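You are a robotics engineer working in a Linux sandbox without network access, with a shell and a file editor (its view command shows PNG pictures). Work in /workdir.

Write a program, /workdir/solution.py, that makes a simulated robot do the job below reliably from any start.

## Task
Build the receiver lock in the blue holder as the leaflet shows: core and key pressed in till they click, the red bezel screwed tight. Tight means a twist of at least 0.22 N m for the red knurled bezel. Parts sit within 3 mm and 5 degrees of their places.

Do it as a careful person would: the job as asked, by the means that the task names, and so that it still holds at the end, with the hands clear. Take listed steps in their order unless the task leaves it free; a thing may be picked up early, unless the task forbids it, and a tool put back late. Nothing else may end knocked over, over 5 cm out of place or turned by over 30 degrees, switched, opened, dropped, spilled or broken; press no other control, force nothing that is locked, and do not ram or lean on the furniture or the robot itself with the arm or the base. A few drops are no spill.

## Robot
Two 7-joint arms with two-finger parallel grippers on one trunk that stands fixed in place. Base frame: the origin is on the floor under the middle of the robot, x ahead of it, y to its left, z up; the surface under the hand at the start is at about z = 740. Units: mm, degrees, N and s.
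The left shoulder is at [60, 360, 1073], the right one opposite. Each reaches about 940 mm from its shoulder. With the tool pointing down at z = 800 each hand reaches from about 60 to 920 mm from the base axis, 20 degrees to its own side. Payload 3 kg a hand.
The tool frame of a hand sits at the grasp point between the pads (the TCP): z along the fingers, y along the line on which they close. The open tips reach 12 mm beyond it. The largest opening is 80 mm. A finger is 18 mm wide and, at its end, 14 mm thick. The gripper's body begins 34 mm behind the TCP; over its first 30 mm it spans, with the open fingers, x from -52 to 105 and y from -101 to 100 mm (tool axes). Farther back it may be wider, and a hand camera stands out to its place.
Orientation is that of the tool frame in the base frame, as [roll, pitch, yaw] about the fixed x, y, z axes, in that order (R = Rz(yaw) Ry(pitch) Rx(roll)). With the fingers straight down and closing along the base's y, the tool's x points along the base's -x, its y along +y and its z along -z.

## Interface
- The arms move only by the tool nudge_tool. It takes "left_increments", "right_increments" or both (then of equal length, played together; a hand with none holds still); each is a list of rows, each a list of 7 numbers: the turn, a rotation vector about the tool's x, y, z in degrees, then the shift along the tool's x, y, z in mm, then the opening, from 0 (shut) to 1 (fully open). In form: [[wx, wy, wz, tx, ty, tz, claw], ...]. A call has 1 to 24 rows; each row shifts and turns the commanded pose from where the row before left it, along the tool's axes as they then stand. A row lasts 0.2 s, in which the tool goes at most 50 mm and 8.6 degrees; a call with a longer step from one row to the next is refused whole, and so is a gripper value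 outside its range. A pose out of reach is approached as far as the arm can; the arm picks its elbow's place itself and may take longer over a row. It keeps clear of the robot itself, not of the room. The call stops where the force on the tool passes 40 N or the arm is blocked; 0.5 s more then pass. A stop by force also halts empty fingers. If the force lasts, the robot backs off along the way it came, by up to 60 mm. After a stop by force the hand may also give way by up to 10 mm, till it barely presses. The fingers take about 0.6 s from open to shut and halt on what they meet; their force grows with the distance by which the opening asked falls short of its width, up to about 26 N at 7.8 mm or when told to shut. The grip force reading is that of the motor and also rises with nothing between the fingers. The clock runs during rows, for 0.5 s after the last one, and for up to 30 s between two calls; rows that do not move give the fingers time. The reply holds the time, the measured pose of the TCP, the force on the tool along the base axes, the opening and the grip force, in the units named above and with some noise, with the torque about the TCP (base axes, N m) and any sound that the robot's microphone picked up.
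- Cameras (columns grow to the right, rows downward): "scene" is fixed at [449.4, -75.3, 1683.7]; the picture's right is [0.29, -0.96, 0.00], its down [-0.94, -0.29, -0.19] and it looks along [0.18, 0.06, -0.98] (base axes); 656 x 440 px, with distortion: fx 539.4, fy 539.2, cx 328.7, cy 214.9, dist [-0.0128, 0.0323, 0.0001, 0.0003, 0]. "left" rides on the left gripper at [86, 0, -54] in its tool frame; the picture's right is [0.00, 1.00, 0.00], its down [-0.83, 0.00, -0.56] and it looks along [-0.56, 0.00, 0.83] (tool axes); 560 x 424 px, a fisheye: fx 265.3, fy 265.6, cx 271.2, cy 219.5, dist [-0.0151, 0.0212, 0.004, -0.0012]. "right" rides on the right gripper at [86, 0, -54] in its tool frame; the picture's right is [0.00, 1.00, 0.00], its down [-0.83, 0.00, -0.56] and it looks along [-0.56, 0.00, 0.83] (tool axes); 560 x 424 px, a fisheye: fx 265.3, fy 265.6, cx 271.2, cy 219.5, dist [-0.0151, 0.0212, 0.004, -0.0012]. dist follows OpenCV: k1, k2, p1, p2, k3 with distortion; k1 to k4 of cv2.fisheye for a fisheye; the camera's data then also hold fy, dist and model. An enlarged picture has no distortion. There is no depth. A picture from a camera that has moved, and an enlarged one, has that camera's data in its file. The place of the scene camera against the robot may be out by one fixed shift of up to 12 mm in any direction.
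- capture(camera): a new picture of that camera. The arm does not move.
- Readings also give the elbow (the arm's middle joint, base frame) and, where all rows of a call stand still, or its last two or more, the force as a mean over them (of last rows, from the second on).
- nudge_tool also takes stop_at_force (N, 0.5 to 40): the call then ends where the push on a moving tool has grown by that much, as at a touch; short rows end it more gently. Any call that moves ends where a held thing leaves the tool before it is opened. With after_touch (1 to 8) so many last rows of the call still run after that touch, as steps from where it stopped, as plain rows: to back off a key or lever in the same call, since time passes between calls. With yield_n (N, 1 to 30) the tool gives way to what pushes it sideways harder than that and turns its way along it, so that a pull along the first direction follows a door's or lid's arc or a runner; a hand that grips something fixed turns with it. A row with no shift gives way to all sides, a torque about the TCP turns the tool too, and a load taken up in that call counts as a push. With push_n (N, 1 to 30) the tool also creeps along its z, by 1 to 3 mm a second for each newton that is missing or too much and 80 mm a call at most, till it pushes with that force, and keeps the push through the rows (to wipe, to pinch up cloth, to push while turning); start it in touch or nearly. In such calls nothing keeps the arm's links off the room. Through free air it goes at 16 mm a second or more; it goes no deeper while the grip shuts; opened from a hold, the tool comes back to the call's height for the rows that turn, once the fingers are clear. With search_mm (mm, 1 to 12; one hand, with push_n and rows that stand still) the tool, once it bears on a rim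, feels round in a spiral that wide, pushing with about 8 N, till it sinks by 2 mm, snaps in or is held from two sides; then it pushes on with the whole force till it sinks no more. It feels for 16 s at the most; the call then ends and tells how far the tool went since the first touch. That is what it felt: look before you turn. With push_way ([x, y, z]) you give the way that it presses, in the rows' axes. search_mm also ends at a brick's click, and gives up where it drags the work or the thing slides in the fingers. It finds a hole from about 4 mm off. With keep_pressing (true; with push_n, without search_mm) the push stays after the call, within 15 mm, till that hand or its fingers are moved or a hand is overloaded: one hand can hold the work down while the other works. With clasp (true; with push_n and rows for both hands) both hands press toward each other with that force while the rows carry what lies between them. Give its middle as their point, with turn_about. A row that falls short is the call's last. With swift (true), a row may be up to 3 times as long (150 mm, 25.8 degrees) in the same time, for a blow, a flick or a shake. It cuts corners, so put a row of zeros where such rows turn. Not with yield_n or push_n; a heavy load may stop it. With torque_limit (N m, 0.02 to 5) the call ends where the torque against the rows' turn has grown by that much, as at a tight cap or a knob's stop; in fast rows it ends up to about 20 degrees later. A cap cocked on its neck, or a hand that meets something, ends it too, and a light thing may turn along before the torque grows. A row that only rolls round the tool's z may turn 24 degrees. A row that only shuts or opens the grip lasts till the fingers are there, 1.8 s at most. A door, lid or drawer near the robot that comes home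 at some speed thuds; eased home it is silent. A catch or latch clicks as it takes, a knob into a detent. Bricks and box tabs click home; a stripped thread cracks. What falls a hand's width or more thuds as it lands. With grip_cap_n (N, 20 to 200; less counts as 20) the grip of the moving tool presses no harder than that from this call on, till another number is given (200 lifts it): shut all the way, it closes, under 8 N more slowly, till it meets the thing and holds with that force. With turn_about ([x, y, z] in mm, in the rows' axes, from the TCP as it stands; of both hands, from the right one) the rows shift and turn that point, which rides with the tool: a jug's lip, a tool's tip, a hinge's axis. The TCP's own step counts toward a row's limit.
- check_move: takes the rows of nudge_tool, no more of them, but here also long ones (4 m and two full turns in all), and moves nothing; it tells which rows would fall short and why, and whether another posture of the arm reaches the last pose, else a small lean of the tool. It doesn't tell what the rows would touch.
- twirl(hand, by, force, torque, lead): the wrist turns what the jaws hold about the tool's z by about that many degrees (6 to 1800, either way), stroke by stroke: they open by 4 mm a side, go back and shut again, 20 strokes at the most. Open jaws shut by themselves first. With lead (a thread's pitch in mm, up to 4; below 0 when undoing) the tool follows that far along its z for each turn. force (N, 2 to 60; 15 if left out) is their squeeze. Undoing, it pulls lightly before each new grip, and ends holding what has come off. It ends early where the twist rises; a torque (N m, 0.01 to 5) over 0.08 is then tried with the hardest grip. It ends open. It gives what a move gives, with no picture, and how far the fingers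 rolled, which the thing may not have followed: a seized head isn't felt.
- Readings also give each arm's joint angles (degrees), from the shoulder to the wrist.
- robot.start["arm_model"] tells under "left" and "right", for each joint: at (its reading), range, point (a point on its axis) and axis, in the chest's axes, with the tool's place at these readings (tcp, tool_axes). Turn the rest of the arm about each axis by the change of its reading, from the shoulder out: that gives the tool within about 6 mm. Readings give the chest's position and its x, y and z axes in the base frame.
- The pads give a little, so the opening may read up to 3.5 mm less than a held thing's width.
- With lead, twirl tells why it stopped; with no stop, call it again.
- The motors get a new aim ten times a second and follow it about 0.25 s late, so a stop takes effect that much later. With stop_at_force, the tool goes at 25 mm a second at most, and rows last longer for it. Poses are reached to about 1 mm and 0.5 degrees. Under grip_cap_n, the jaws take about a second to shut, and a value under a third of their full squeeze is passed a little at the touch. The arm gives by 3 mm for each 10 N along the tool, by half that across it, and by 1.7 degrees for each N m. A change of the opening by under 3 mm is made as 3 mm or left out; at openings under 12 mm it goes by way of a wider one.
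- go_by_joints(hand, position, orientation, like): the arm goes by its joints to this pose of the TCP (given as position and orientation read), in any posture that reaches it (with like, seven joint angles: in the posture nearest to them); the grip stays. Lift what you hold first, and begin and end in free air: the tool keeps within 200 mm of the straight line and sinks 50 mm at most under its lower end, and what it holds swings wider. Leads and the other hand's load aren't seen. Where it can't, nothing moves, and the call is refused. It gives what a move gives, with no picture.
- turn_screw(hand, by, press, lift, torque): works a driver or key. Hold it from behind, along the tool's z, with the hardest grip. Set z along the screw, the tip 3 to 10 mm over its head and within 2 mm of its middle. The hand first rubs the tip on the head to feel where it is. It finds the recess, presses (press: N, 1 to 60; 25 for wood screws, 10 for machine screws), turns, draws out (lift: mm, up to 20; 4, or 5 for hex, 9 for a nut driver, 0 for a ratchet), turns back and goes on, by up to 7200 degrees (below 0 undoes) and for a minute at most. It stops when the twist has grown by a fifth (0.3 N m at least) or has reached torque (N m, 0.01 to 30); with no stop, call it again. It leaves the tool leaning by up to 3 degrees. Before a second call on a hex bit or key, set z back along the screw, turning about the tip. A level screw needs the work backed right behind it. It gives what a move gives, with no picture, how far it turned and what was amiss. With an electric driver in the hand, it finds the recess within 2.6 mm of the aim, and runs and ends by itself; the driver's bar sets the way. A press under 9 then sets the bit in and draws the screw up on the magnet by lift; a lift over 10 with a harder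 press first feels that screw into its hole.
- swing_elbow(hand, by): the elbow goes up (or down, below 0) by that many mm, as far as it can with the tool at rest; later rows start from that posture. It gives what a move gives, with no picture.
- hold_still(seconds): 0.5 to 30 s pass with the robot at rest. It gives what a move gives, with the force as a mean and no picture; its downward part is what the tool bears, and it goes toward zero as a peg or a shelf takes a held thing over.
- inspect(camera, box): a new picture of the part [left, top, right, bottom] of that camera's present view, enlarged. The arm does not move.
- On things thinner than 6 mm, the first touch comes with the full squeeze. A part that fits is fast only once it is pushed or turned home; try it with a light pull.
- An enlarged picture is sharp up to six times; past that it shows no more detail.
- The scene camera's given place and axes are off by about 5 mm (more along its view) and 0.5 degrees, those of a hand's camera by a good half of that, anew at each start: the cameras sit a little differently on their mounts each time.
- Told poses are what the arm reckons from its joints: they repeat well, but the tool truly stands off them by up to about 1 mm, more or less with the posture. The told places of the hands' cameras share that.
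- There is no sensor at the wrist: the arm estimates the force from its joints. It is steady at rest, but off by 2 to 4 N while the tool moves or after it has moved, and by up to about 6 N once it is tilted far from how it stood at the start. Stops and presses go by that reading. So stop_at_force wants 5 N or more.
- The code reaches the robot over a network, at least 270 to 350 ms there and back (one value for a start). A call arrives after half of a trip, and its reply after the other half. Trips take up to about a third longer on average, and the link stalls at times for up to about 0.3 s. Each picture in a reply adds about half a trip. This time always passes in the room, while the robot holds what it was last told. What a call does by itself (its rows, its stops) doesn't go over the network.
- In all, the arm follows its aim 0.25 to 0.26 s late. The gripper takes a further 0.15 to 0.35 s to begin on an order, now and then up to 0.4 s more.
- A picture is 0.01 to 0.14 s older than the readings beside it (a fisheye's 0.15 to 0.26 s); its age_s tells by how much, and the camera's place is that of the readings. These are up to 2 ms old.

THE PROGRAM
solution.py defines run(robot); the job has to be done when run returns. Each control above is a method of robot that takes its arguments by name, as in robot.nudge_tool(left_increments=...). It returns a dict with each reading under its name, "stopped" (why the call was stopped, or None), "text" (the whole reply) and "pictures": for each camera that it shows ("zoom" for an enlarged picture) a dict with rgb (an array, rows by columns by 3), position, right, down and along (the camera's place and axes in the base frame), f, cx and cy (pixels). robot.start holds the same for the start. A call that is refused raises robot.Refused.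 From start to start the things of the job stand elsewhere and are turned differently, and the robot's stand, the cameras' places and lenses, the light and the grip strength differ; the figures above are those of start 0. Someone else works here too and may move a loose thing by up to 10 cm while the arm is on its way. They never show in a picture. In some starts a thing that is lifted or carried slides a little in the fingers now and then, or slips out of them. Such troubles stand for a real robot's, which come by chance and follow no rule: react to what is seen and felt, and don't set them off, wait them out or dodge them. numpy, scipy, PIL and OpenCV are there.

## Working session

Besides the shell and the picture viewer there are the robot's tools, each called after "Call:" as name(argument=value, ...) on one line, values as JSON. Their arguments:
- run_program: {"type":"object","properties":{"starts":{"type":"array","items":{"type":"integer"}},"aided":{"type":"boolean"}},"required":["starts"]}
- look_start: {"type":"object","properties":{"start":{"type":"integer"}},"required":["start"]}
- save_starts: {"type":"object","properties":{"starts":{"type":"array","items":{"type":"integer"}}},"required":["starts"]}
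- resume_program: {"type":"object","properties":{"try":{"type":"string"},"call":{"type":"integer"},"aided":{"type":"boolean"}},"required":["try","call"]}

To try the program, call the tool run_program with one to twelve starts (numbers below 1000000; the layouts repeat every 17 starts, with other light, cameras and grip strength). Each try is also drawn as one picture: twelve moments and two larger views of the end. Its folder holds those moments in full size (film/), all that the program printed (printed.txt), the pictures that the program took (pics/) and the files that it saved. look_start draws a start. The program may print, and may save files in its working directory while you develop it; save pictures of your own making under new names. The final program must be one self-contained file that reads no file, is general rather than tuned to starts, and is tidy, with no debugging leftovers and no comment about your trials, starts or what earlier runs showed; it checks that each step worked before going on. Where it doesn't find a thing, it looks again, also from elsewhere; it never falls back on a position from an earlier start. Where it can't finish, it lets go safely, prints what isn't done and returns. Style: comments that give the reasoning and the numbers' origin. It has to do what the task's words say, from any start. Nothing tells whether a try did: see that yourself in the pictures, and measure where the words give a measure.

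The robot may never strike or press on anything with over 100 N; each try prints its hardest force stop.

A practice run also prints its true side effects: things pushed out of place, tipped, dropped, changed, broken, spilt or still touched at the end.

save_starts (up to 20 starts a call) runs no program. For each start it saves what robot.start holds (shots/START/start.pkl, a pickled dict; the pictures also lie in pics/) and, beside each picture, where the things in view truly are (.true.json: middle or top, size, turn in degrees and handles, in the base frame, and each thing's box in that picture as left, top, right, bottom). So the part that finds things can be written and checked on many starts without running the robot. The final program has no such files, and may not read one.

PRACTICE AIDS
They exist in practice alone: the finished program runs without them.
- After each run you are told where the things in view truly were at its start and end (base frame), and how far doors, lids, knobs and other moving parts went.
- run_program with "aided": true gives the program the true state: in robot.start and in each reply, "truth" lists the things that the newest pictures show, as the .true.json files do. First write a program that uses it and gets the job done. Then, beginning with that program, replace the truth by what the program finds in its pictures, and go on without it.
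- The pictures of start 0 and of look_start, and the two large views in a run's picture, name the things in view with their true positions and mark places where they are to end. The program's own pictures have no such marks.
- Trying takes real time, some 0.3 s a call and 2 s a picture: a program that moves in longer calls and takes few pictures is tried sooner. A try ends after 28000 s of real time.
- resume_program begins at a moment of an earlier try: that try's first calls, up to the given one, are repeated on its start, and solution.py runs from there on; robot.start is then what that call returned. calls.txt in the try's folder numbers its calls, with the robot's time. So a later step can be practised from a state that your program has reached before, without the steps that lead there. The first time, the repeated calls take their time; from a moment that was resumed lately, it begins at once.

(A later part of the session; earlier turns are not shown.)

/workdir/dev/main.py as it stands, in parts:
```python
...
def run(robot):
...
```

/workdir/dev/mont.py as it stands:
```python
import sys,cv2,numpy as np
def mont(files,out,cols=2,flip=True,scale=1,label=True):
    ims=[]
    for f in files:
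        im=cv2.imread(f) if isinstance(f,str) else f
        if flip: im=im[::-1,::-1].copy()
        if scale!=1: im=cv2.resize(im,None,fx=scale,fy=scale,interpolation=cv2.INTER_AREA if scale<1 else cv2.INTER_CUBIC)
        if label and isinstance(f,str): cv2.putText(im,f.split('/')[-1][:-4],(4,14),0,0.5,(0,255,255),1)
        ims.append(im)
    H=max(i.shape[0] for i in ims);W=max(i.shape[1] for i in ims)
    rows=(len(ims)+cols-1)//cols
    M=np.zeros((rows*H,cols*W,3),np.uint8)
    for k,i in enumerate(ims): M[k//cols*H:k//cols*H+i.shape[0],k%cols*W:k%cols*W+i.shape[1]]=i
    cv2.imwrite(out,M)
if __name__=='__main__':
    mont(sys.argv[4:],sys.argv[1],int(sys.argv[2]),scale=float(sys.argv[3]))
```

```bash
cd /workdir; sed -n 452,550p solution.py; sed -n 1136,1462p solution.py
```

```text
           (0, 32)]),
    block(6, 9.35, -1.4, 1.4, 19, 22), block(-9.35, -6, -1.4, 1.4, 19, 22),
    block(-4.05, 4.05, -1.35, 1.35, 8, 32.05, cut=True)], period=180)

BOOT = Shape([Solid([
    (15.2, 1), (16.2, 0), (17.3, 0), (17.9, 0.6), (17.9, 25.4), (17.3, 26), (16.2, 26),
    (15.2, 25)])], period=0)

# The pads touch the boot at a reading of 35, and each mm less adds 1.5 N. It is held as lightly as
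# will do, since it has to stay round enough to pass over the shell; the fingers err by 0.7 mm.
BOOT_GRIPS = (33.2, 33.0, 32.6, 32.0)

BEZEL = Shape([Solid([
    (13.3, 0), (17.5, 0), (18.03, 0.5), (18.03, 13.6), (16.63, 15), (8.55, 15), (8.55, 12.5),
    (13.3, 12.5)])], period=0)

KEY = Shape([
    Solid(both_sides([(6.8, 28.2), (11.8, 33.2), (11.8, 48.8), (7.5, 53)]), (-2.98, 2.98), ALONG_Y),
    Solid(both_sides([(1, 0), (3.07, 3), (3.07, 24.2), (6.55, 24.2), (6.55, 28.2)]), (-1, 1),
          ALONG_Y)], period=180)

# The gripper, in the tool frame; one finger, with its pad's face at y = 0.
TIP_Z = 12.2
FINGER = Shape([
    Solid(both_sides([(8.6, -6.3), (8.6, 7.5), (7.2, 10.8), (4, TIP_Z)]), (-14.3, 0), ALONG_Y),
    Solid([(8.2, -6.3), (17.5, -22), (11, -23), (11, -34), (26, -34), (26, -22), (16, -6.3)],
          (-9.5, 9.5), ALONG_X)], spacing=1.2)
PALM = Shape([block(-20, 20, -101, 101, -108, -33)], spacing=5)  # hides the top of the hand's view
HAND = Shape([
    *PALM.solids, block(-52, -28, -17, 17, -80, -44),
    block(78, 111, -16, 16, -84, -46), block(19, 95, -8, 8, -98, -66),
    block(-30, 30, -90, 90, -160, -108), Solid([(0, -300), (46, -300), (46, -108), (0, -108)])],
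    spacing=5)
MOUNT = shift(86, 0, -54) @ turn(Y, -34.22) @ turn(Z, 90)  # the hand's camera, as it is told
DOWN = frame(-X, Y, -Z)  # fingers down, camera toward the robot


def finger_poses(tool, opening):
    return [tool @ side @ shift(y=opening / 2) for side in (np.eye(4), turn(Z, 180))]


def hand_outline(tool, opening):
    return [(HAND, tool)] + [(FINGER, pose) for pose in finger_poses(tool, opening)]


def pad_lines(opening):
    """The borders of the black pads and of the white fingertips, as the hand's camera sees them."""
    ends = np.array([
        [(-7.6, 8.16, -6.3), (7.6, 8.16, -6.3)], [(8.6, 9.39, -5.3), (8.6, 9.39, 7)],
        [(8.6, 14.29, -5.3), (8.6, 14.29, 7)], [(-8.6, 0.5, -6.3), (-8.6, 7.6, -6.3)],
        [(8.6, 0.5, -6.3), (8.6, 9, -6.3)], [(8.6, 1, 8.95), (8.6, 13.3, 8.95)]])
    ends[..., 1] += opening / 2
    return Lines([*ends, *(ends * [1, -1, 1])], spacing=0.5)


class Part:
    """How a part is handled.

    zones: where pads may press, as (from z, to z, width, roll); at roll 0 they close along y,
        and None stands for any roll.
    hold: the grip for building it in, as (height on the axis, the tool's z there, leans).
    seat: its place when built in, in the frame of the shell.
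    heights: how far above that place it may first touch the rest (mouth), is past all that it
        could be stuck on (guided), and is let down to unless the fingers forbid it (lowest).
    stances: the leans of its axis at which it rests on the table.
    tint: its colour against the table's, as logarithms: brightness, red to green, green to blue.
    """

    def __init__(self, name, shape, zones, hold, seat, heights, stances, tint):
        self.name, self.shape, self.zones, self.hold = name, shape, zones, hold
        self.mouth, self.guided, self.lowest = heights
        self.seat, self.stances, self.tint = seat, stances, tint


LEANS = (0, -10, 10, -20, 20, -30, 30)
PIN_STROKE = 33  # the pin is laid on the rests with its tip 2.6 mm short of the shell
TIGHT = 0.22  # N m, as the task asks of the bezel
SHELL_SEAT = shift(POCKET_X, 0, 19.8)  # in the frame of the holder
PARTS = [  # in the order of the leaflet
    Part("shell", SHELL,
         [(25, 49, 30, None), (1, 23, 30, 0), (1, 23, 36, 90), (51, 59, 25.8, None)],
         (42, 3, LEANS), shift(), (10.2, 5, 2), (0, 90, 180), (0, 0, 0)),
    Part("pin", PIN, [(45, 110, 16, None)], (66, 3, (90, -90, 75, -75, 105, -105)),
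         shift(18 - 30.4, 0, 11) @ ALONG_X, (8, 4, 2), (87.5,), (-0.2, 0.05, 0.05)),
    Part("plunger", PLUNGER, [(6.3, 18.7, 19.7, None)], (15.5, 9, (0,)),
         shift(z=14.7), (45.3, 37.5, 2), (0, 90, 180), (-0.5, 0, 0)),
    Part("barrel", BARREL, [(1, 26, 19.8, None)], (22.2, 9, (0,)),
         shift(z=34), (26, 16, 2), (0, 90, 180), (-0.55, 0.2, 0.55)),
    Part("core", CORE, [(24, 31.4, 15, None), (1.4, 21, 12.4, None)], (27.8, 9, (0,)),
         shift(z=38), (22, 8, 4), (0, 81, 180), (-0.4, 0.05, 0.1)),
    Part("boot", BOOT, [(1, 25, 35.8, None)], (15, 9, (0,)),
         shift(z=24), (46, 30, 14), (0, 90, 180), (-1.5, 0.05, 0.05)),
    Part("bezel", BEZEL, [(0.5, 13.6, 36, None)], (6.5, 9, (0,)),
         shift(z=49.5), (20.5, 8, 5), (0, 180), (-0.3, 0.62, 0.15)),
    Part("key", KEY, [(29, 52, 5.8, 0), (33, 49, 23.6, 90), (5, 23, 6.1, 90)], (44, 3, LEANS),
         shift(z=45.8), (24.2, 14, 4), (90,), (-0.3, 0.42, 0.55))]
BOARD_PLACES = {"pin": [shift(-72, 78, 25) @ ALONG_X],  # on the board's rests and in its stand
                "key": [shift(75, -65, 9) @ turn(X, lean) for lean in (-7, -3.5, 0, 3.5, 7)]}

class Arm:
    """One arm with its gripper and camera. world maps names to the (shape, pose) of things."""

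    def __init__(self, robot, side, world, readings):
        self.robot, self.side, self.world, self.readings = robot, side, world, readings
        self.kinematics = Kinematics(robot.start, side)
        self.lens = robot.start["pictures"][side]
        self.mount = MOUNT
        self.claw = min(1.0, self.opening / FULL_OPENING)
        self.other = None
        self.held = None  # the shape and pose, in the tool frame, of what the fingers hold
        self.whim = 0 * X  # after a trouble: a dislike for some attitudes, so that others are tried
        self.clicks = 0  # how many were heard during this arm's calls

    # -- readings

    @property
    def pose(self):
        pose = shift(*self.readings[self.side + "_position"])
        pose[:3, :3] = Rotation.from_euler("xyz", self.readings[self.side + "_orientation"],
                                           degrees=True).as_matrix()
        return pose

    @property
    def opening(self):
        return self.readings[self.side + "_opening"]

    @property
    def joints(self):
        return np.array(self.readings[self.side + "_joint angles"])

    @property
    def force(self):
        return np.array(self.readings[self.side + "_wrist_force"])

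    @property
    def squeeze(self):
        return self.readings[self.side + "_grip_force"]

    @property
    def is_gripping(self):
        """Empty fingers read up to 0.3 N, or else they are shut."""
        return self.opening > 2.5 and self.squeeze > 0.5

    @property
    def part(self):
        """The part that the fingers hold, or None."""
        return self.held and next(part for part in PARTS if part.shape is self.held[0])

    def call(self, control, **arguments):
        try:
            reply = getattr(self.robot, control)(**arguments)
        except self.robot.Refused as refusal:
            raise Trouble(f"{control} was refused: {refusal}") from None
        self.readings.update(reply)
        self.clicks += any(sound in str(reply.get("heard")) for sound in ("snap", "click"))
        return reply

    # -- room to move

    def outline(self):
        """The hand and its load as things in another's way."""
        load = [(self.held[0], self.pose @ self.held[1])] if self.held else []
        return hand_outline(self.pose, self.opening) + load

    def things(self):
        """All that this hand must keep clear of."""
        return [*self.world.values(), *self.other.outline()]

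    def room(self, poses, limit=20.0):
        return room(poses, self.opening, self.things(), self.held, limit)

    def strain(self, poses):
        """Joint angles and their strain; that is infinite, too, where the links would touch."""
        joints, strain = self.kinematics.solve(poses)
        balls = self.kinematics.balls(joints)
        gap = balls[..., 2].min(axis=1) - TABLE_Z
        if "leaflet" in self.world:
            shape, pose = self.world["leaflet"]
            gaps = shape.distance(apply(inverse(pose), balls.reshape(-1, 3)))
            gap = np.minimum(gap, gaps.reshape(len(joints), -1).min(axis=1))
        strain += np.linalg.norm(self.whim) + np.reshape(poses, (-1, 4, 4))[:, :3, 0] @ self.whim
        return joints, np.where(gap > 80, strain, np.inf)

    # -- moving

    def rows_along(self, poses, stride=48.0):
        """Rows of nudge_tool from here through the poses, none over the limits of a row."""
        rows, here = [], self.pose
        for pose in poses:
            step = inverse(here) @ pose
            spin = turn_of(step)
            count = math.ceil(max(np.linalg.norm(step[:3, 3]) / stride,
                                  np.linalg.norm(spin) / 8.3, 1e-9))
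            for k in range(count):
                way = turn(spin, k / count)[:3, :3].T @ step[:3, 3]
                rows.append([*(spin / count), *(way / count), self.claw])
            here = pose
        return rows

    def still(self, count=1):
        return [[0.0] * 6 + [self.claw]] * count

    def nudge(self, rows, **options):
        """Play the rows; the reply is that of the last call, or of the one that was stopped."""
        for k in range(0, len(rows), 24):
            part = [[float(v) for v in row] for row in rows[k:k + 24]]
            reply = self.call("nudge_tool", **{self.side + "_increments": part}, **options)
            if reply["stopped"]:
                break
        return reply

    def miss(self, goal):
        return distance_between(self.pose, goal)

    def move(self, *poses, within=2.5, stride=48.0):
        """Go straight through the poses.

        The joints stick by half a mm, so a close tolerance takes a few corrections. The still
        row at the end lets the arm come to rest before its pose is read.
        """
        goal = poses[-1]
        if all(self.miss(pose) < within for pose in poses):
            return
        for _ in range(4):
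            stopped = self.nudge(self.rows_along(poses, stride) + self.still())["stopped"]
            if stopped:
                raise Trouble(stopped)
            if self.miss(goal) < within or self.miss(goal) > 15:
                break
            poses = [goal]
        if self.miss(goal) > max(within, 2.5):
            raise Trouble(f"the {self.side} hand fell {self.miss(goal):.0f} mm short")

    def is_clear(self, route, margin):
        """Whether the straight ways through these poses keep the margin, where the ends allow."""
        dense = np.array([shift(*(s * (q[:3, 3] - p[:3, 3]))) @ p
                          @ turn(turn_of(inverse(p) @ q), s) for p, q in zip(route, route[1:])
                          for s in stations(distance_between(p, q), 10)])
        ends = np.array([route[0], route[-1]])
        away = np.array([[distance_between(end, pose) for pose in dense] for end in ends])
        wanted = (self.room(ends)[:, None] + 0.15 * away - 1).min(axis=0)
        return (self.room(dense) >= np.minimum(wanted, margin)).all()

    def exits(self, pose):
        """Clear ways from the pose into freer air: (length, corner, end, joints at the end).

        They lead back along the fingers and then up, toward the robot or to the arm's own side.
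        """
        aside = 150 * Y if self.side == "left" else -150 * Y
        steps = [0 * Z, 50 * Z, 100 * Z, 170 * Z, 250 * Z, 150 * Z - 120 * X, aside, aside + 99 * Z]
        ways = [(back + np.linalg.norm(step), corner, shift(*step) @ corner)
                for back in (0, 70, 150) for corner in [pose @ shift(z=-back)] for step in steps]
        joints, strain = self.strain([end for _, _, end in ways])
        return [(*way, posture) for way, posture, cost in zip(ways, joints, strain)
                if not way[0] or cost < np.inf and self.is_clear([pose, *way[1:]], 12)]

    def travel(self, goal):
        """Go to a pose in free air, by the shortest way that is clear.

        Far moves go by the joints, to the posture that was planned; in a long series of rows
        the shoulder would wind itself up to its stop. As that way is less well known, it has
        to be wider.
        """
        start = self.pose
        joints, strain = self.strain(goal)
        if strain[0] == np.inf or self.room(goal)[0] < 0:
            raise Trouble(f"the {self.side} hand can't get to that pose")
        far = np.abs(joints[0] - self.joints).max() > 50
        if not far and self.is_clear([start, goal], 12):
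            return self.move(goal)
        outs, ins = ([way for way in self.exits(pose) if self.room(way[2], 36)[0] > 12 + 23 * far]
                     for pose in (start, goal))
        for (_, a, b, _), (_, d, c, posture) in sorted(product(outs, ins),
                                                       key=lambda pair: pair[0][0] + pair[1][0]):
            if not far:
                if self.is_clear([b, c], 12):
                    return self.move(a, b, c, d, goal)
                continue
            fractions = np.linspace(0, 1, 30)[:, None]
            arc = self.kinematics.chain(self.joints + fractions * (posture - self.joints))[0]
            arc[:, :3, 3] += (1 - fractions) * (b - start)[:3, 3]
            if self.room(arc, 36).min() > 35:
                self.move(a, b)
                self.swing(c, posture)
                return self.move(d, goal)
        raise Trouble(f"no clear way for the {self.side} hand")

    def swing(self, goal, posture, halvings=2):
        attitude = Rotation.from_matrix(goal[:3, :3]).as_euler("xyz", degrees=True)
        try:
            reply = self.call("go_by_joints", hand=self.side, position=goal[:3, 3].tolist(),
                              orientation=attitude.tolist(), like=posture.tolist())
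        except Trouble:  # a way is refused if it bulges too far; its halves bulge less
            if not halvings:
                raise
            halfway = (self.joints + posture) / 2
            self.swing(self.kinematics.chain(halfway)[0][0], halfway, halvings - 1)
            return self.swing(goal, posture, halvings - 1)
        if reply["stopped"]:
            raise Trouble(reply["stopped"])

    def park(self):
        """Wait high at the robot's side, clear of the work and of the other arm."""
        spot = shift(440, 500 if self.side == "left" else -500, 1030) @ DOWN
        if self.miss(spot) > 10:
            self.travel(spot)

    def set_opening(self, opening):
        self.claw = float(np.clip(opening / FULL_OPENING, 0, 1))
        return self.nudge(self.still(2))

    def feel(self, goal, force, stride=2.0):
        """Go slowly to the goal, but stop at a touch; returns whether there was one.

        A stop comes 0.25 s late; at a stride of 2 mm a row, that adds 2.5 mm and 8 N.
        """
        stopped = self.nudge(self.rows_along([goal], stride) + self.still(),
                             stop_at_force=force)["stopped"]
        if stopped and "left the tool" in stopped:
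            raise Trouble(stopped)
        return bool(stopped)

    def feel_along(self, way, force, stride=2.0):
        """The same by a vector, with no aim sideways that would work against a bore's walls."""
        return self.feel(shift(*way) @ self.pose, force, stride)

    def sneak(self, goal, back, *distances):
        """Near the goal in legs that end so far back from it, each aimed anew.

        A joint that changes its way sticks at first, so one long leg would stray by up to 2 mm.
        """
        for distance in distances:
            leg = shift(*(distance * back)) @ goal
            if self.feel(leg, 10, stride=3) and self.feel(leg, 8, stride=1):
                raise Trouble(f"the {self.side} hand met something")

    def relax(self):
        """Take back a push; the arm gives by 3 mm for each 10 N."""
        self.feel_along(0.25 * max(0, self.force[2] - 3) * Z, 30)

    def withdraw(self, distance):
        self.move(self.pose @ shift(z=-distance), stride=25)

    def let_go(self):
        """Open the fingers and draw them back, slowly till it is sure that they have come free."""
        self.held, width = None, self.opening
        for play in (9, 12, 15):
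            self.set_opening(width + play)
            if self.opening > width + 3 and not self.feel(self.pose @ shift(z=-15), 12, stride=3):
                return self.withdraw(30)
        raise Trouble(f"the {self.side} hand doesn't come free")

    # -- looking

    def view_of(self, picture):
        # The picture tells the attitude more finely; the position is to agree with the tool's.
        tool = camera_pose(picture) @ inverse(MOUNT)
        tool[:3, 3] = self.pose[:3, 3]
        screens = [(PALM, tool), *hand_outline(tool, self.opening)[1:], *self.other.outline()[:3]]
        view = View(picture, tool @ self.mount, screens)
        view.tool = tool
        return view

    def capture(self):
        return self.view_of(self.call("capture", camera=self.side)["pictures"][self.side])

    def photograph(self, point, radius):
        """An enlarged picture of what lies within the radius of the point."""
        local = apply(inverse(self.pose @ self.mount), point)
        u, v = pixels(self.lens, local)
        half = self.lens["f"] * math.atan2(radius, np.linalg.norm(local))
        height, width = self.lens["rgb"].shape[:2]
        box = np.clip([u - half, v - half, u + half, v + half], 0, [width, height] * 2)
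        return self.view_of(self.call("inspect", camera=self.side,
                                      box=[int(b) for b in box])["pictures"]["zoom"])

    def viewpoints(self, point, distance, sight=-Z, span=12):
        """Reachable, clear tool poses that show the point about along the sight, best first.

        All within the span, in degrees, around the point is to be in the picture.
        """
        poses, costs = [], []
        for yaw in range(-180, 180, 30):
            for lean in (-12, 0, 15, 30):
                attitude = turn(Z, yaw) @ DOWN @ turn(Y, -lean)
                # Between these angles from the tool's z, neither fingers nor frame get in the way.
                wanted = attitude[:3, :3].T @ unit(sight)
                down = np.clip(math.degrees(math.atan2(-wanted[0], wanted[2])), span - 8, 47 - span)
                aside = np.clip(math.degrees(math.asin(wanted[1])), span - 34, 34 - span)
                line = (attitude @ turn(Y, -down) @ turn(X, -aside))[:3, 2]
                eye = point - distance * line
                poses.append(shift(*eye) @ attitude @ shift(*-MOUNT[:3, 3]))
                costs.append((angle_between(line, sight) / 12) ** 2 + (lean / 40) ** 2)
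        poses = np.array(poses)
        joints, strain = self.strain(poses)
        costs = costs + strain + np.abs(joints - self.joints).max(axis=1) / 90
        costs[self.room(poses) < 12] = np.inf
        return [poses[k] for k in np.argsort(costs) if costs[k] < np.inf]

    def face(self, point, distance, sight=-Z, **options):
        """Bring the camera to where it sees the point from about that far and along the sight."""
        trouble = Trouble(f"the {self.side} camera can't be brought there")
        for pose in self.viewpoints(point, distance, sight, **options)[:3]:
            try:
                return self.travel(pose)
            except Trouble as error:
                trouble = error
        raise trouble

    def calibrate(self):
        """Find where the camera truly sits (up to 10 mm off) by the look of the open fingers.

        That makes pictures right at the fingertips. The camera may be askew by 0.3 degrees as
        well, which is 0.2 mm at 40 mm from them, where the last look at anything is taken.
        The search is dense because there are false fits, with only one finger right, close by.
        """
        self.set_opening(FULL_OPENING)
        view = self.photograph(self.pose[:3, 3], 58)
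        view.screens, lines = [], pad_lines(self.opening)
        starts = [view.tool @ shift(*offset) for offset in product(range(-12, 13, 3), repeat=3)]
        fit = best_fit(lines, starts, [view], 2.5, finest=0.3, trust=(0.01, 5), slip=0.01)
        if fit.share < 0.5:
            self.park()
            raise Trouble(f"the {self.side} camera doesn't show its fingers clearly")
        self.mount = inverse(fit.pose) @ view.tool @ self.mount
```

```bash
cd /workdir; sed -n 1940,2295p solution.py; sed -n 2360,2435p solution.py
```

```text
# The job
# ----------------------------------------------------------------------------


class Job(Scene):
    """Builds the lock, part by part."""

    def __init__(self, robot):
        super().__init__(robot)
        self.builder = self.arms[0]  # the arm that last worked on the lock
        self.fast = set()  # the parts that have clicked or were screwed tight
        self.askews = []  # how far the core was turned before each try to set it straight

    # -- taking

    def seatings(self, arm, part, grips):
        """For each grip: the cost of building the part in by it, and the best turn of the seat."""
        period = part.shape.period
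        rolls = np.array([[turn(Z, roll - (0 if period else heading(grip.pose[:3, 1])))
                           for roll in range(0, 360, period or 15)] for grip in grips])
        tools = (self.seat(part) @ rolls @ np.array([grip.pose for grip in grips])[:, None])
        # Grips that differ only by a turn about a round part's axis give the same tool poses.
        tools, back = np.unique(tools.reshape(-1, 4, 4).round(4) + 0.0, axis=0, return_inverse=True)
        steep = np.flatnonzero(tools[:, 2, 2] < -0.75)
        costs = np.full(len(tools), np.inf)
        if len(steep):
            low, high = (shift(z=z) @ tools[steep] for z in (part.guided - 2, part.mouth + 45))
            joints, strain = arm.strain(np.vstack([low, high]))
            gap = room(low, grips[0].width + 6, self.things(part.name), limit=1)
            costs[steep] = strain.reshape(2, -1).max(axis=0) + np.where(gap > 0.5, 0, np.inf) \
                + 8 * (1 + low[:, 2, 2]) + np.abs(joints[:len(low), 6] - arm.joints[6]) / 400
        costs = costs[back.ravel()].reshape(len(grips), -1)
        return costs.min(axis=1), rolls[np.arange(len(grips)), costs.argmin(axis=1)]

    def seatable(self, arm, part, pose):
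        """The grips by which this arm could build the part in."""
        grips = building_grips(part, pose)
        return [Grip(grip.pose, grip.width, grip.cost + cost)
                for grip, cost in zip(grips, self.seatings(arm, part, grips)[0]) if cost < np.inf]

    def choose(self, part, building=True, but=None):
        """An arm and a grip to build the part in, to hand it over or just to lift it; or None."""
        pose, things = self.world[part.name][1], self.things(part.name, but)

        def best(options):
            options = [(grip.cost, k, arm, grip) for k, (arm, grip) in enumerate(options) if grip]
            return min(options)[2:] if options else None

        def first(arm, grips, wanted=lambda grip: True, slack=1.2):
            return arm, next(filter(wanted, with_room(part, pose, grips, things, slack)), None)

        final = {arm: self.seatable(arm, part, pose) if building else [] for arm in self.arms}
        steep = {arm: [grip for grip in final[arm] if (pose @ grip.pose)[2, 2] < -0.7]
                 for arm in self.arms}
        choice = best(first(arm, reachable(arm, pose, steep[arm]), slack=0) for arm in self.arms)
        if choice and choice[1].cost < 6:
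            return choice
        grips = lifting_grips(part, pose)
        grips = {arm: reachable(arm, pose, grips) for arm in self.arms}
        if abs(part.hold[2][0]) > 45 or pose[2, 2] < 0.8:
            choice = best(first(arm, grips[arm], lambda grip, arm=arm: beside(
                final[arm.other], grip.pose, grip.width)) for arm in self.arms
                if final[arm.other]) or choice
        return choice or best(first(arm, grips[arm]) for arm in self.arms)

    def draw_clear(self, part):
        """Press the shut fingers on a part that is hemmed in, and slide it 20 mm into the open."""
        shape, pose = self.world[part.name]
        skin, things = apply(pose, shape.skin[::3]), self.things(part.name)
        top = skin[skin[:, 2] > skin[:, 2].max() - 1].mean(axis=0)
        ways = np.array([20 * turn(Z, bearing)[:3, 0] for bearing in range(0, 360, 15)])
        ways = [way for way in ways if clearance(
            [shift(*(s * way + 2 * Z)) for s in (0.2, 0.6, 1)], skin, things, limit=1).min() > 0]
        if not ways:
            return
        # The room there is told by a point 25 mm over the ground, which is out of the ground's way.
        probe = np.array([[*apply(pose, shape.middle)[:2], skin[:, 2].min() + 25]])
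        way = max(ways, key=lambda way: clearance(shift(*way), probe, things, 25)[0]
                  + 0.2 * way @ self.arms[0].whim)
        tools = np.array([shift(*top) @ turn(Z, yaw) @ turn(Y, lean) @ DOWN @ shift(0, off, -TIP_Z)
                          for yaw in range(0, 360, 20) for lean in (0, -15, 15, -25, 25)
                          for off in (0, -8, 8)])
        tools = tools[np.minimum(*(room(shift(*step) @ tools, 0, things, limit=2)
                                   for step in (0 * Z, way))) > 1]
        if not len(tools):
            return
        arm, start = self.stand_over(shift(z=4) @ tools, 0)
        arm.sneak(start, Z, 8, 0)
        arm.nudge(arm.still(6) + arm.rows_along([shift(*way) @ arm.pose], 2), push_n=6,
                  push_way=(-arm.pose[2, :3]).tolist())
        self.world[part.name] = (shape, shift(*way) @ pose)
        arm.feel_along(15 * Z, 20, stride=3)
        arm.withdraw(30)
        arm.set_opening(FULL_OPENING)

    def close_in(self, arm, part, grip):
        """Come along the fingers' axis to the grip, looking twice on the way, and close."""
        shape, pose = self.world[part.name]
        arm.set_opening(max(grip.opening, min(grip.opening + 20, 45)))
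        views = []
        for back, go in ((70, arm.travel), (30, arm.move)):
            go(pose @ grip.pose @ shift(z=-back))
            views.append(arm.photograph(apply(pose, shape.middle), shape.radius + 8))
            pose = self.see_again(part, views)
            if back == 70:
                arm.set_opening(grip.opening)
        goal = pose @ grip.pose
        arm.sneak(goal, -goal[:3, 2], 22, 13, 6, 2.5, 0)
        held = inverse(arm.pose) @ pose
        for opening in BOOT_GRIPS if shape is BOOT else [0]:
            if opening:  # the fingers make no change of under 3 mm, and may overshoot a long one
                arm.set_opening(opening + 5)
            arm.set_opening(opening)
            if arm.squeeze > 1.5 and arm.opening > grip.width - 4:
                break
        if not (arm.is_gripping and grip.width - 4 < arm.opening < grip.width + 1.5):
            arm.set_opening(grip.opening)
            raise Trouble(f"the fingers didn't close on the {part.name}")
        held[1, 3] -= apply(held, grip.pose[2, 3] * Z)[1]  # closing has brought it to the middle
        arm.held = (shape, held)
        del self.world[part.name]

    def lift(self, part, arm, grip):
        axis = self.world[part.name][1][:3, 2]
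        self.examined.discard(part.name)
        arm.other.park()
        self.close_in(arm, part, grip)
        up = axis if axis[2] > 0.99 else Z  # the key has to be drawn along its slot
        if arm.feel_along(30 * up, 15, stride=5):
            self.world[part.name] = (part.shape, arm.pose @ arm.held[1])
            arm.let_go()
            raise Trouble(f"the {part.name} is caught")

    def neighbours(self, part, reach):
        return [other for other in PARTS if other is not part
                and other.name in set(self.world) - set(self.built)
                and gap_between(self.world[part.name], self.world[other.name]) < reach]

    def pick_up(self, part):
        """Lift the part or, if the fingers have no room for that, make room."""
        for other in self.neighbours(part, 22):  # the fingers may have to pass close by them
            if other.name not in self.examined:
                with suppress(Moved):
                    self.examine(other)
        if choice := self.choose(part):
            return self.lift(part, *choice)
        for other in self.neighbours(part, 45):
            if self.choose(part, False, but=other.name):
                if other.name not in self.examined:
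                    self.examine(other)
                if choice := self.choose(other, False):
                    return self.lift(other, *choice)
        if part.name not in self.doubtful:
            self.draw_clear(part)
        elif self.troubles % 3 == 2:  # something else may have been taken for it
            self.mistakes.append((part.name, middle_of(self.world[part.name])))
            raise Moved(f"this may not be the {part.name}")
        raise Trouble(f"the fingers had no room to take the {part.name}")

    def hand_over(self, giver, part):
        """Pass the part to the other hand; False if there is no way to."""
        taker, held = giver.other, giver.held[1]
        grips = self.seatable(taker, part, turn(X, 90) @ held)  # at rolls square to the giver's
        # Less room is asked for than when the grip was chosen, as a hard grip squeezes the pads.
        grips = beside(grips, inverse(held), giver.opening + 1, least=1.3)
        plan = grips and meeting(giver, taker, grips, self.things())
        if not plan:
            return False
        giver.travel(plan[0])
        self.see_held(giver, part)
        if difference(part.shape, held, giver.held[1]) > 3:
            raise Trouble(f"the {part.name} has slid")
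        # A round part's own frame is set anew at each look; the grip goes by the one before.
        pose = giver.pose @ giver.held[1] @ turn(Z, 0 if part.shape.period else
                                                 heading((inverse(giver.held[1]) @ held)[:3, 0]))
        self.world[part.name] = (part.shape, pose)
        try:
            self.close_in(taker, part, plan[1])
        finally:
            self.world.pop(part.name, None)
        giver.let_go()
        giver.park()
        return True

    def set_down(self, arm, part):
        """Put the part on the table where both hands reach it.

        The fingers point down, or lean so that the part lands as it can rest, if the hand has
        room for that.
        """
        shape, held = arm.held
        axis = (DOWN @ held)[:3, 2]
        lean = angle_between(axis, Z)
        tips = [apply(pose, FINGER.skin) for pose in finger_poses(np.eye(4), arm.opening)]
        for angle in (min((stance - lean for stance in part.stances), key=abs), 0):
            tool = turn(unit(np.cross(Z, axis)), angle) @ DOWN
            if shape is KEY and abs(held[1, 1]) > 0.7:  # held by its faces, it is to fall flat
                tool = tool @ turn(X, 18)  # it would stay on its edge at up to 14 degrees
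            lowest = apply(tool, np.vstack([apply(held, shape.skin), *tips]))[:, 2].min()
            if abs(angle) < 40 and apply(tool, HAND.skin)[:, 2].min() > lowest + 5:
                break
        pose = shift(*-apply(tool @ held, shape.middle)[:2], TABLE_Z - lowest) @ tool @ held
        things = self.things("table")
        spots = np.array([shift(x, y) for x in range(440, 620, 30) for y in range(-120, 121, 30)])
        free = clearance(spots, apply(pose, shape.skin[::8]), things, limit=45)
        spot = spots[np.argmax(free - np.hypot(spots[:, 0, 3] - 540, spots[:, 1, 3]) / 20)]
        tools = np.array([spot @ turn(Z, yaw) @ pose @ inverse(held) for yaw in range(0, 360, 20)])
        joints, strain = arm.strain(tools)
        strain += np.abs(joints - arm.joints).max(axis=1) / 150
        strain[room(tools, arm.opening + 8, things) < 5] = np.inf
        tool = tools[strain.argmin()]
        arm.other.park()
        arm.travel(shift(z=40) @ tool)  # it may have slid and hang lower than is known
        arm.feel(shift(z=4) @ tool, 8, stride=3)
        arm.feel_along(-5 * Z, 6, stride=0.7)
        arm.relax()
        self.world[part.name] = (shape, arm.pose @ held)
        arm.let_go()

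    def check_load(self, arm, part):
        """See how the part is held; if that doesn't show, put it down to be looked at all round."""
        for _ in range(2):
            try:
                return self.see_held(arm, part)
            except Trouble:
                if not arm.is_gripping:
                    raise
            arm.feel_along(30 * Z, 20, stride=5)  # for another background, and for room below
        self.set_down(arm, part)
        raise Trouble(f"the {part.name} didn't show in the fingers and was put down")

    def pass_on(self, arm, wanted):
        """Bring the held part one step nearer to being built in, if its turn has come."""
        part = arm.part
        self.check_load(arm, part)
        if part is not wanted:  # it was in the way
            return self.set_down(arm, part)
        grip = Grip(inverse(arm.held[1]), arm.opening)
        cost, roll = self.seatings(arm, part, [grip])
        lean = angle_between(-grip.pose[:3, 2], Z)
        if cost[0] < np.inf and min(abs(lean - fit) for fit in part.hold[2]) < 9:
            self.insert(arm, part, roll[0])
        elif not self.hand_over(arm, part):
            self.set_down(arm, part)
            self.vary()

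    # -- building in

    def line_up(self, arm, part, roll):
        """Bring the part over its seat, measuring both in the same pictures.

        Returns the pose of the tool at which the part would be in its seat.
        """
        seated = self.seat(part) @ roll @ inverse(arm.held[1])
        arm.travel(shift(z=part.mouth + 45) @ seated)
        # Pictures are to take in the part and what it will first touch: the pin, both its rests.
        mouth = apply(shift(z=part.mouth) @ self.seat(part), PIN.middle * (part.name == "pin"))
        views = []
        for radius in (75, part.shape.radius + 20):
            if views:
                arm.sneak(shift(z=part.mouth) @ seated, Z, 20, 14, 9)
            views.append(arm.photograph((middle_of(arm.outline()[3]) + mouth) / 2, radius))
            old = arm.held[1]
            self.see_held(arm, part, views[-1])
            if difference(part.shape, old, arm.held[1]) > 3:
                raise Trouble(f"the {part.name} has slid")
            views[-1].screens.append((part.shape, views[-1].tool @ arm.held[1]))
            self.see_lock(views)
            seated = self.seat(part) @ roll @ inverse(arm.held[1])
        arm.sneak(shift(z=part.mouth) @ seated, Z, 6, 3.5, 2)
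        return seated

    def insert(self, arm, part, roll):
        arm.other.park()
        self.builder, clicks = arm, arm.clicks
        seated = self.line_up(arm, part, roll)

        def height():
            return arm.pose[2, 3] - seated[2, 3]

        # The part goes down to its seat, or till the fingers are about to touch the lock.
        heights = np.arange(0, part.mouth, 0.5)
        gaps = room([shift(z=z) @ seated for z in heights], arm.opening + 1, self.things(), limit=1)
        stop = max(heights[gaps < 1].max(initial=0) + 0.5, part.lowest)
        for stride in (1.5, 0.7):  # the second go makes sure that a touch was one
            if not arm.feel_along((stop - height()) * Z, 7, stride):
                break
        stuck = max(stop + 2, part.guided)
        if height() > stuck and part.name not in ("pin", "boot"):
            arm.nudge(arm.still(2), push_n=7, search_mm=2.5, push_way=(-arm.pose[2, :3]).tolist())
        if height() > stuck:
            arm.feel_along((part.mouth + 25 - height()) * Z, 20, stride=4)
            raise Trouble(f"the {part.name} didn't go in")
        if part.name in ("shell", "pin", "bezel"):
            arm.feel_along(-(height() + 2) * Z, 6, stride=0.6)
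        if part.name in ("core", "key"):
            # Each step adds 5 N. A click takes up to about 25 N; after it, 10 N seat the part.
            for _ in range(16):
                if arm.force[2] > (9 if arm.clicks > clicks else 31) \
                        or arm.feel_along(-1.5 * Z, 30, stride=0.75):
                    break
            if arm.clicks > clicks:
                self.fast.add(part.name)
        arm.relax()
        self.put_in(part, self.seat(part))
        arm.let_go()

    def stand_over(self, poses, opening):
        """Bring an empty hand 35 mm over the easiest of these poses; returns arm and pose."""
        poses, costs = np.array(poses), []
        for arm in self.arms:
            joints, strain = arm.strain(np.vstack([poses, poses @ shift(z=-35)]))
            strain += np.abs(joints - arm.joints).max(axis=1) / 200
            costs.append(strain.reshape(2, -1).max(axis=0))
        costs = np.where(room(poses, opening, self.things(), limit=1) < 0.5, np.inf, costs)
        costs += 8 * (1 + poses[:, 2, 2])
        if costs.min() == np.inf:
            raise Trouble("neither hand can get to the lock")
        side, k = np.unravel_index(costs.argmin(), costs.shape)
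        self.builder = arm = self.arms[side]
        arm.other.park()
        arm.set_opening(opening)
        arm.travel(shift(z=35) @ poses[k])
        return arm, poses[k]

    def push_pin(self, distance):
        """Slide the pin along the rests with the shut fingers till its shoulder meets the shell.

        The holder would slide at about 15 N, so the push ends at 7 N.
        """
        holder = self.world["holder"][1]
        end = apply(inverse(holder) @ self.world["pin"][1], PIN.high * Z)[0]
        # The fingertips stay 3 mm over the rail; their sides start 5 mm behind the pin's head.
        arm, start = self.stand_over([holder @ shift(end + 8.6 + 5, 0, 34) @ turn(Y, lean)
                                      @ turn(Z, yaw) @ DOWN for yaw in (0, 180)
                                      for lean in (0, -15, 15)], 0)
        way = -holder[:3, 0]
        arm.sneak(start, Z, 12, 4, 0)
        arm.feel(shift(*(max(distance, 1) * way)) @ start, 8)
        arm.feel(shift(*((distance + 9) * way)) @ start, 7, stride=0.5)
        arm.move(shift(*(-5 * way)) @ arm.pose)
        arm.withdraw(60)
        arm.set_opening(FULL_OPENING)

    def reach_for_bezel(self, part):
        """Bring open fingers around the bezel where it sits on the lock; returns the arm."""
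        axis = self.home(part)
        height = (inverse(axis) @ self.world["bezel"][1])[2, 3] + part.hold[0]
        arm, start = self.stand_over([axis @ grip_pose(height, part.hold[1], roll, 0)
                                      for roll in range(0, 360, 20)], 46)
        arm.sneak(start, Z, 20)
        view = arm.photograph(axis[:3, 3], 45)
        self.see_lock([view])
        arm.sneak(self.home(part) @ inverse(axis) @ start, Z, 13, 8, 3.5, 0)
        return arm


    # -- the whole

    def vary(self):
        """See to it that the next try isn't the same as the last."""
        self.troubles += 1
        for arm in self.arms:
            arm.whim = 0.35 * turn(Z, 137.5 * self.troubles)[:3, 0]

    def recover(self, part):
        """Get clear after a trouble, and note what has left the fingers."""
        self.vary()
        for arm in sorted(self.arms, key=lambda arm: bool(arm.held)):
            if arm.held and not arm.is_gripping:
                if arm.part is not part:
                    self.stale = True
                elif math.dist((arm.pose @ arm.held[1])[:2, 3], self.seat(part)[:2, 3]) < 10:
                    self.put_in(part, self.seat(part))  # it may have fallen into its place
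                arm.held = None
            if arm.room(arm.pose)[0] < 12:
                arm.feel(arm.pose @ shift(z=-40), 20, stride=5)

    def build(self, part):
        """Take the steps that the part's state calls for till it is built in, or give up."""
        limit = self.troubles + 14
        for arm in self.arms:
            arm.whim = 0 * X
        for _ in range(80):
            carrier = next((arm for arm in self.arms if arm.held), None)
            try:
                for arm in self.arms:
                    if arm.mount is MOUNT:
                        arm.calibrate()
                if self.stale or not (carrier or part.name in self.world):
                    self.survey(part)
                    self.stale = False
                elif carrier:
                    self.pass_on(carrier, part)
                elif part.name in self.built:
                    self.review(self.builder, part)
                elif part.name not in self.examined:
                    self.examine(part)
                elif self.advance(part):
                    return True
            except (Trouble, LookupError, ValueError) as trouble:  # these too: nothing left to fit
                print(f"{part.name}: {trouble}")
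                self.stale |= isinstance(trouble, Moved)
                with suppress(Trouble):
                    self.recover(part)
            if self.troubles >= limit:
                break
        return False

    def clear_hands(self, part):
        """Put down what is still held and take both hands out of the way."""
        for arm in self.arms:
            for _ in range(4):
                try:
                    if arm.held:
                        self.set_down(arm, arm.part)
                    arm.park()
                    break
                except Trouble:
                    with suppress(Trouble):
                        self.recover(part)


def run(robot):
    job = Job(robot)
    for k, part in enumerate(PARTS):
        if not job.build(part):
            print("Not built in:", ", ".join(left.name for left in PARTS[k:]))
            break
    else:
        print("The lock is built.")
    job.clear_hands(part)
```

```bash
cd /workdir/runs; for r in 023 025 027 028 033 036 038 039 040 044; do for d in ${r}_start*; do f=$d/printed.txt; [ -f $d/log.txt ] && f=$d/log.txt; grep -h "left the tool" $f 2>/dev/null | sed -E "s/.*(shell|pin|plunger|barrel|core|boot|bezel|key):.*row ([0-9]+).*/\1@\2/" | cut -c1-60 | tr '\n' ' ' | sed "s/^/$d: /;s/$/\n/"; done; done; ls 043_start110 | head -20; ls 044_start117/pics | wc -l; ls 044_start117/pics | head -5
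```

```text
025_start37: barrel: stopped (left hand): the held thing left the tool; t 
025_start43: boot@5 boot@2 
033_start75: pin: stopped (left hand): the held thing left the tool; the  plunger@4 
033_start77: plunger@5 core@6 
033_start78: core@5 key: stopped (left hand): the held thing left the tool; the  
033_start79: boot@3 
033_start80: pin: stopped (left hand): the held thing left the tool; the  
033_start81: plunger@6 
040_start100: boot@1 bezel: stopped (left hand): the held thing left the tool; th bezel@5 
040_start101: boot@19 boot: stopped (left hand): the held thing left the tool; the 
040_start102: boot: stopped (left hand): the held thing left the tool; the 
040_start105: key@4 
040_start106: pin@4 pin@5 core@6 
044_start116: core@6 boot@3 boot@1 
044_start117: boot@4 
044_start118: boot@1 
044_start120: core@6 
044_start122: bezel@7 bezel@5 
044_start125: boot@7 
barrel.pkl
bezel.pkl
boot.pkl
calls.txt
core.pkl
d001_survey.pkl
d002_holder.pkl
d003_examine.pkl
d004_examine.pkl
d005_aim.pkl
d006_aim.pkl
d007_held.pkl
d008_held.pkl
d009_lock.pkl
d010_held.pkl
d011_lock.pkl
d012_lock.pkl
d013_review.pkl
d014_aim.pkl
d015_aim.pkl
198
000_left.json
000_left.png
000_right.json
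000_right.png
000_scene.json
```

```bash
cd /workdir/runs; for k in 116 117 118 120 125; do echo "== $k"; awk '{c=substr($4,1,1); if($4=="go_by_joints")c="G"; if($4=="capture")c="C"; if($4=="twirl")c="T"; if($4=="nudge_tool")c="."; if ($1%50==0) printf "[%d]", $1; printf "%s", c}' 044_start$k/calls.txt; echo; done; ls 044_start117/pics | grep png | tr '\n' ' '
```

```text
== 116
.i.i..CiiiiGGCiiii.iGi..i..i.......i.i...i.......[50]...i.iGi.Gi..i.......i.G.i...i..........i.........[100]..i.iGi..i..i.......i.G........iGiG.Gi..i.......i.[150]Gi...i.........iGGiGi.G.i..i.......i........GGi.i.[200].i..i.......i.Gi...i.........iGGi.i..Gi..i.......i[250].GGCiiiiGGCiiii.i.i..i..i.......i.i.G.i..i........[300]..GiG.i...i................GiGGi.i.Gi..i.........i[350].....i........i.iG.Gi..i........i.Gi...i.........G[400].i.GGi.i.Gi..i.......i........GGiGi.Gi..i.......i.[450]Gi...i.........Gi.G..i....TT.TT....i.G..i.........[500].Gi.G..i..........Gi.G..i..........GiGGiGi.Gi..i..[550].....i.Gi...i................GiG
== 117
.i.i..CiiiiGGCiiii.i.i..i..i.......i.i...i.......[50]...i.iG.i..Gi..i.......i.G.i...i..........i.......[100]....i.i.i.Gi..i.......i.i...i.........i.i.i.Gi..i.[150]......i.GGi.G.i..i..........Gi.G.i...i.........iGG[200]iGi.Gi..i.......i........i.iG.Gi..i.......i.Gi.Gi.[250].i..........GiG.i...i..................i.i.i.Gi..i[300]........i.Gi...i..........i.i.i..i..i.......i.Gi..[350].i..........i...i....TT.TT....Gi...i..........i...[400]i..........i.i.iG.Gi..i.......i.i...i.............[450].Gi.
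== 118
.i.i..CiiiiGGCiiii.i.i..i..i.......i.i...i.......[50]...i.iG.i.iGi.G.i..i.......i.i...i..........i.....[100]......i.i.i.i.i..i..i..i.i.GGCiiiiGGCiiii.i.i.i.i.[150].i..i.......i.Gi.G.i..i..........Gi.G.i...i.......[200]..iG.i.i..i..i.......i.G.i.G.i..i..........GiGi...[250]i........GiGGi.i.Gi..i.......i........GGi.i..i..i.[300]......i.Gi.G.i..i..........Gi.Gi...i..............[350]....i..i..i.........i.Gi...i.........G.i.i.i..i..i[400].......i.i...i..........i...i....TT.TT....Gi...i..[450]........i...i..........i...i..........i.i.i.Gi..i.[500]......i.i...i...............GiG
== 120
.i.i.GCiiiiGGCiiii.i.i.i.i..i..i.......i.i...i...[50].......i.iG.i.iGi.Gi..i.......i.GG.i...i..........[100]iG.G..........iG.Gi..i.......i.GG.i.G.i..i........[150]..Gi.G.i...i.........iGGiGi..i..i.......i.i...i...[200]......i.Gi..i.......i..GGCiiiiGGCiiii.i.i..i..i.iG[250]iGGCiiiiGGCiiii.i.i.Gi..i.......i.i.G.i..i........[300]..i.G.i...i...............i.GiGi..i..i........iGGC[350]iiiiGGCiiiiGGCiiiiG.Ciiii.iGi.Gi..i........i.Gi...[400]i.........Gi.i.iG.Gi..i.......i.i...i.........G.i.[450]..i....TT.TT....i...i..........i.GiGiG.Gi..i......[500].i.Gi...i..............i.
== 125
.i.i..CiiiiGGCiiii.i.i..Gi..i.......i.Gi...i.....[50].....iGGi.i..i..i.......i.G.i.i.i...i..........i.G[100]..........i.iGi..i..i.......i.i...i.........i.i.i.[150].i..i.......i.i...i........Gi.i.i..i..i.......i.i.[200]Gi..i..........i.G.i...i...............i.GiGiG.Gi.[250].i.........CiiiiGGCiiii.i.i..i..i........i.i...i..[300].......i.i.i.i.i.Gi..i.......i.i...i..........i...[350]i....TT.TTT....Gi...i..........i...i..........i.Gi[400]..i.......i.Gi...i..............GiG
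000_left.png 000_right.png 000_scene.png 002_zoom.png 005_zoom.png 009_right.png 010_zoom.png 011_zoom.png 012_zoom.png 013_zoom.png 017_left.png 018_zoom.png 019_zoom.png 021_zoom.png 022_zoom.png 025_zoom.png 027_zoom.png 031_zoom.png 035_zoom.png 045_zoom.png 047_zoom.png 052_zoom.png 066_zoom.png 068_zoom.png 072_zoom.png 078_zoom.png 081_zoom.png 090_zoom.png 095_zoom.png 100_zoom.png 113_zoom.png 127_zoom.png 129_zoom.png 131_zoom.png 135_zoom.png 138_zoom.png 147_zoom.png 149_zoom.png 154_zoom.png 165_zoom.png 167_zoom.png 169_zoom.png 173_zoom.png 176_zoom.png 185_zoom.png 190_zoom.png 195_zoom.png 198_zoom.png 211_zoom.png 215_zoom.png 220_zoom.png 231_zoom.png 234_zoom.png 236_zoom.png 240_zoom.png 243_zoom.png 251_zoom.png 261_zoom.png 263_zoom.png 268_zoom.png 271_zoom.png 279_zoom.png 283_zoom.png 286_zoom.png 289_zoom.png 302_zoom.png 305_zoom.png 309_zoom.png 329_zoom.png 331_zoom.png 333_zoom.png 337_zoom.png 340_zoom.png 349_zoom.png 353_zoom.png 357_zoom.png 368_zoom.png 371_zoom.png 373_zoom.png 376_zoom.png 379_zoom.png 387_zoom.png 390_zoom.png 395_zoom.png 406_zoom.png 410_zoom.png 429_zoom.png 433_zoom.png 444_zoom.png 448_zoom.png 460_zoom.png 462_zoom.png 464_zoom.png 468_zoom.png 471_zoom.png 479_zoom.png 481_zoom.png 486_zoom.png 502_zoom.png 
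```

```bash
cd /workdir; python3 - <<'E'
import glob,os,subprocess
for k,(a,b) in {120:(335,392),125:(243,290)}.items():
    calls=[l.split() for l in open(f'runs/044_start{k}/calls.txt')]
    pc=[int(c[0]) for c in calls if c[3] in('inspect','capture')]
    fs=sorted(f for f in glob.glob(f'runs/044_start{k}/pics/*.png') if not os.path.basename(f).startswith('000'))
    print(k,len(pc),len(fs))
    sel=[(c,f) for c,f in zip(pc,fs) if a<=c<=b]
    print([(c,os.path.basename(f)) for c,f in sel])
    subprocess.run(['python3','dev/mont.py',f'/tmp/m{k}.png','6','0.4']+[f for c,f in sel][:30])
E
```

```text
120 145 145
[(337, '382_zoom.png'), (346, '391_zoom.png'), (349, '394_right.png'), (350, '395_zoom.png'), (351, '396_zoom.png'), (352, '397_zoom.png'), (353, '398_zoom.png'), (356, '401_left.png'), (357, '402_zoom.png'), (358, '403_zoom.png'), (359, '404_zoom.png'), (360, '405_zoom.png'), (363, '409_right.png'), (364, '410_zoom.png'), (365, '411_zoom.png'), (366, '412_zoom.png'), (367, '413_zoom.png'), (370, '416_left.png'), (371, '417_zoom.png'), (372, '418_zoom.png'), (373, '419_zoom.png'), (374, '420_zoom.png'), (376, '423_zoom.png'), (378, '425_zoom.png'), (381, '428_zoom.png'), (384, '431_zoom.png')]
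125 103 103
[(244, '281_zoom.png'), (248, '285_zoom.png'), (251, '288_zoom.png'), (261, '299_right.png'), (262, '300_zoom.png'), (263, '301_zoom.png'), (264, '302_zoom.png'), (265, '303_zoom.png'), (268, '306_left.png'), (269, '307_zoom.png'), (270, '308_zoom.png'), (271, '309_zoom.png'), (272, '310_zoom.png'), (274, '313_zoom.png'), (276, '315_zoom.png'), (279, '318_zoom.png'), (282, '321_zoom.png')]
```

```bash
cd /workdir; cat dev/mont.py | head -30; python3 - <<'E'
import glob,os,subprocess
k=120
calls=[l.split() for l in open(f'runs/044_start{k}/calls.txt')]
for c in calls[325:392]: print(c[0],c[1],c[3],end=' | ')
fs=sorted(f for f in glob.glob(f'runs/044_start{k}/pics/*.png') if 372<=int(os.path.basename(f)[:3])<=445)
print([os.path.basename(f) for f in fs])
subprocess.run(['python3','dev/mont.py',f'/tmp/m{k}.png','6','0.4']+fs[:36])
E
```

```text
import sys,cv2,numpy as np
def mont(files,out,cols=2,flip=True,scale=1,label=True):
    ims=[]
    for f in files:
        im=cv2.imread(f) if isinstance(f,str) else f
        if flip: im=im[::-1,::-1].copy()
        if scale!=1: im=cv2.resize(im,None,fx=scale,fy=scale,interpolation=cv2.INTER_AREA if scale<1 else cv2.INTER_CUBIC)
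        if label and isinstance(f,str): cv2.putText(im,f.split('/')[-1][:-4],(4,14),0,0.5,(0,255,255),1)
        ims.append(im)
    H=max(i.shape[0] for i in ims);W=max(i.shape[1] for i in ims)
    rows=(len(ims)+cols-1)//cols
    M=np.zeros((rows*H,cols*W,3),np.uint8)
    for k,i in enumerate(ims): M[k//cols*H:k//cols*H+i.shape[0],k%cols*W:k%cols*W+i.shape[1]]=i
    cv2.imwrite(out,M)
if __name__=='__main__':
    mont(sys.argv[4:],sys.argv[1],int(sys.argv[2]),scale=float(sys.argv[3]))
326 686.0 inspect | 327 690.6 nudge_tool | 328 693.7 go_by_joints | 329 694.0 inspect | 330 697.1 go_by_joints | 331 697.4 inspect | 332 704.1 nudge_tool | 333 706.4 nudge_tool | 334 706.8 inspect | 335 708.5 nudge_tool | 336 709.7 nudge_tool | 337 710.1 inspect | 338 712.5 nudge_tool | 339 714.1 nudge_tool | 340 715.7 nudge_tool | 341 717.2 nudge_tool | 342 718.4 nudge_tool | 343 719.8 nudge_tool | 344 721.4 nudge_tool | 345 723.7 nudge_tool | 346 724.1 inspect | 347 727.8 go_by_joints | 348 731.1 go_by_joints | 349 731.4 capture | 350 731.9 inspect | 351 732.5 inspect | 352 733.0 inspect | 353 733.5 inspect | 354 736.9 go_by_joints | 355 740.1 go_by_joints | 356 740.4 capture | 357 740.9 inspect | 358 741.4 inspect | 359 741.9 inspect | 360 742.4 inspect | 361 756.2 go_by_joints | 362 759.4 go_by_joints | 363 759.7 capture | 364 760.1 inspect | 365 760.6 inspect | 366 761.1 inspect | 367 761.6 inspect | 368 765.0 go_by_joints | 369 768.3 nudge_tool | 370 768.6 capture | 371 769.2 inspect | 372 769.7 inspect | 373 770.2 inspect | 374 770.7 inspect | 375 802.3 nudge_tool | 376 802.6 inspect | 377 806.6 go_by_joints | 378 806.9 inspect | 379 813.2 nudge_tool | 380 818.8 go_by_joints | 381 819.2 inspect | 382 821.0 nudge_tool | 383 822.3 nudge_tool | 384 822.7 inspect | 385 825.0 nudge_tool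 | 386 826.9 nudge_tool | 387 828.5 nudge_tool | 388 829.9 nudge_tool | 389 831.1 nudge_tool | 390 832.6 nudge_tool | 391 834.3 nudge_tool | 392 836.6 nudge_tool | ['373_zoom.png', '375_zoom.png', '379_zoom.png', '382_zoom.png', '391_zoom.png', '394_right.png', '395_zoom.png', '396_zoom.png', '397_zoom.png', '398_zoom.png', '401_left.png', '402_zoom.png', '403_zoom.png', '404_zoom.png', '405_zoom.png', '409_right.png', '410_zoom.png', '411_zoom.png', '412_zoom.png', '413_zoom.png', '416_left.png', '417_zoom.png', '418_zoom.png', '419_zoom.png', '420_zoom.png', '423_zoom.png', '425_zoom.png', '428_zoom.png', '431_zoom.png', '440_zoom.png', '443_zoom.png']
```

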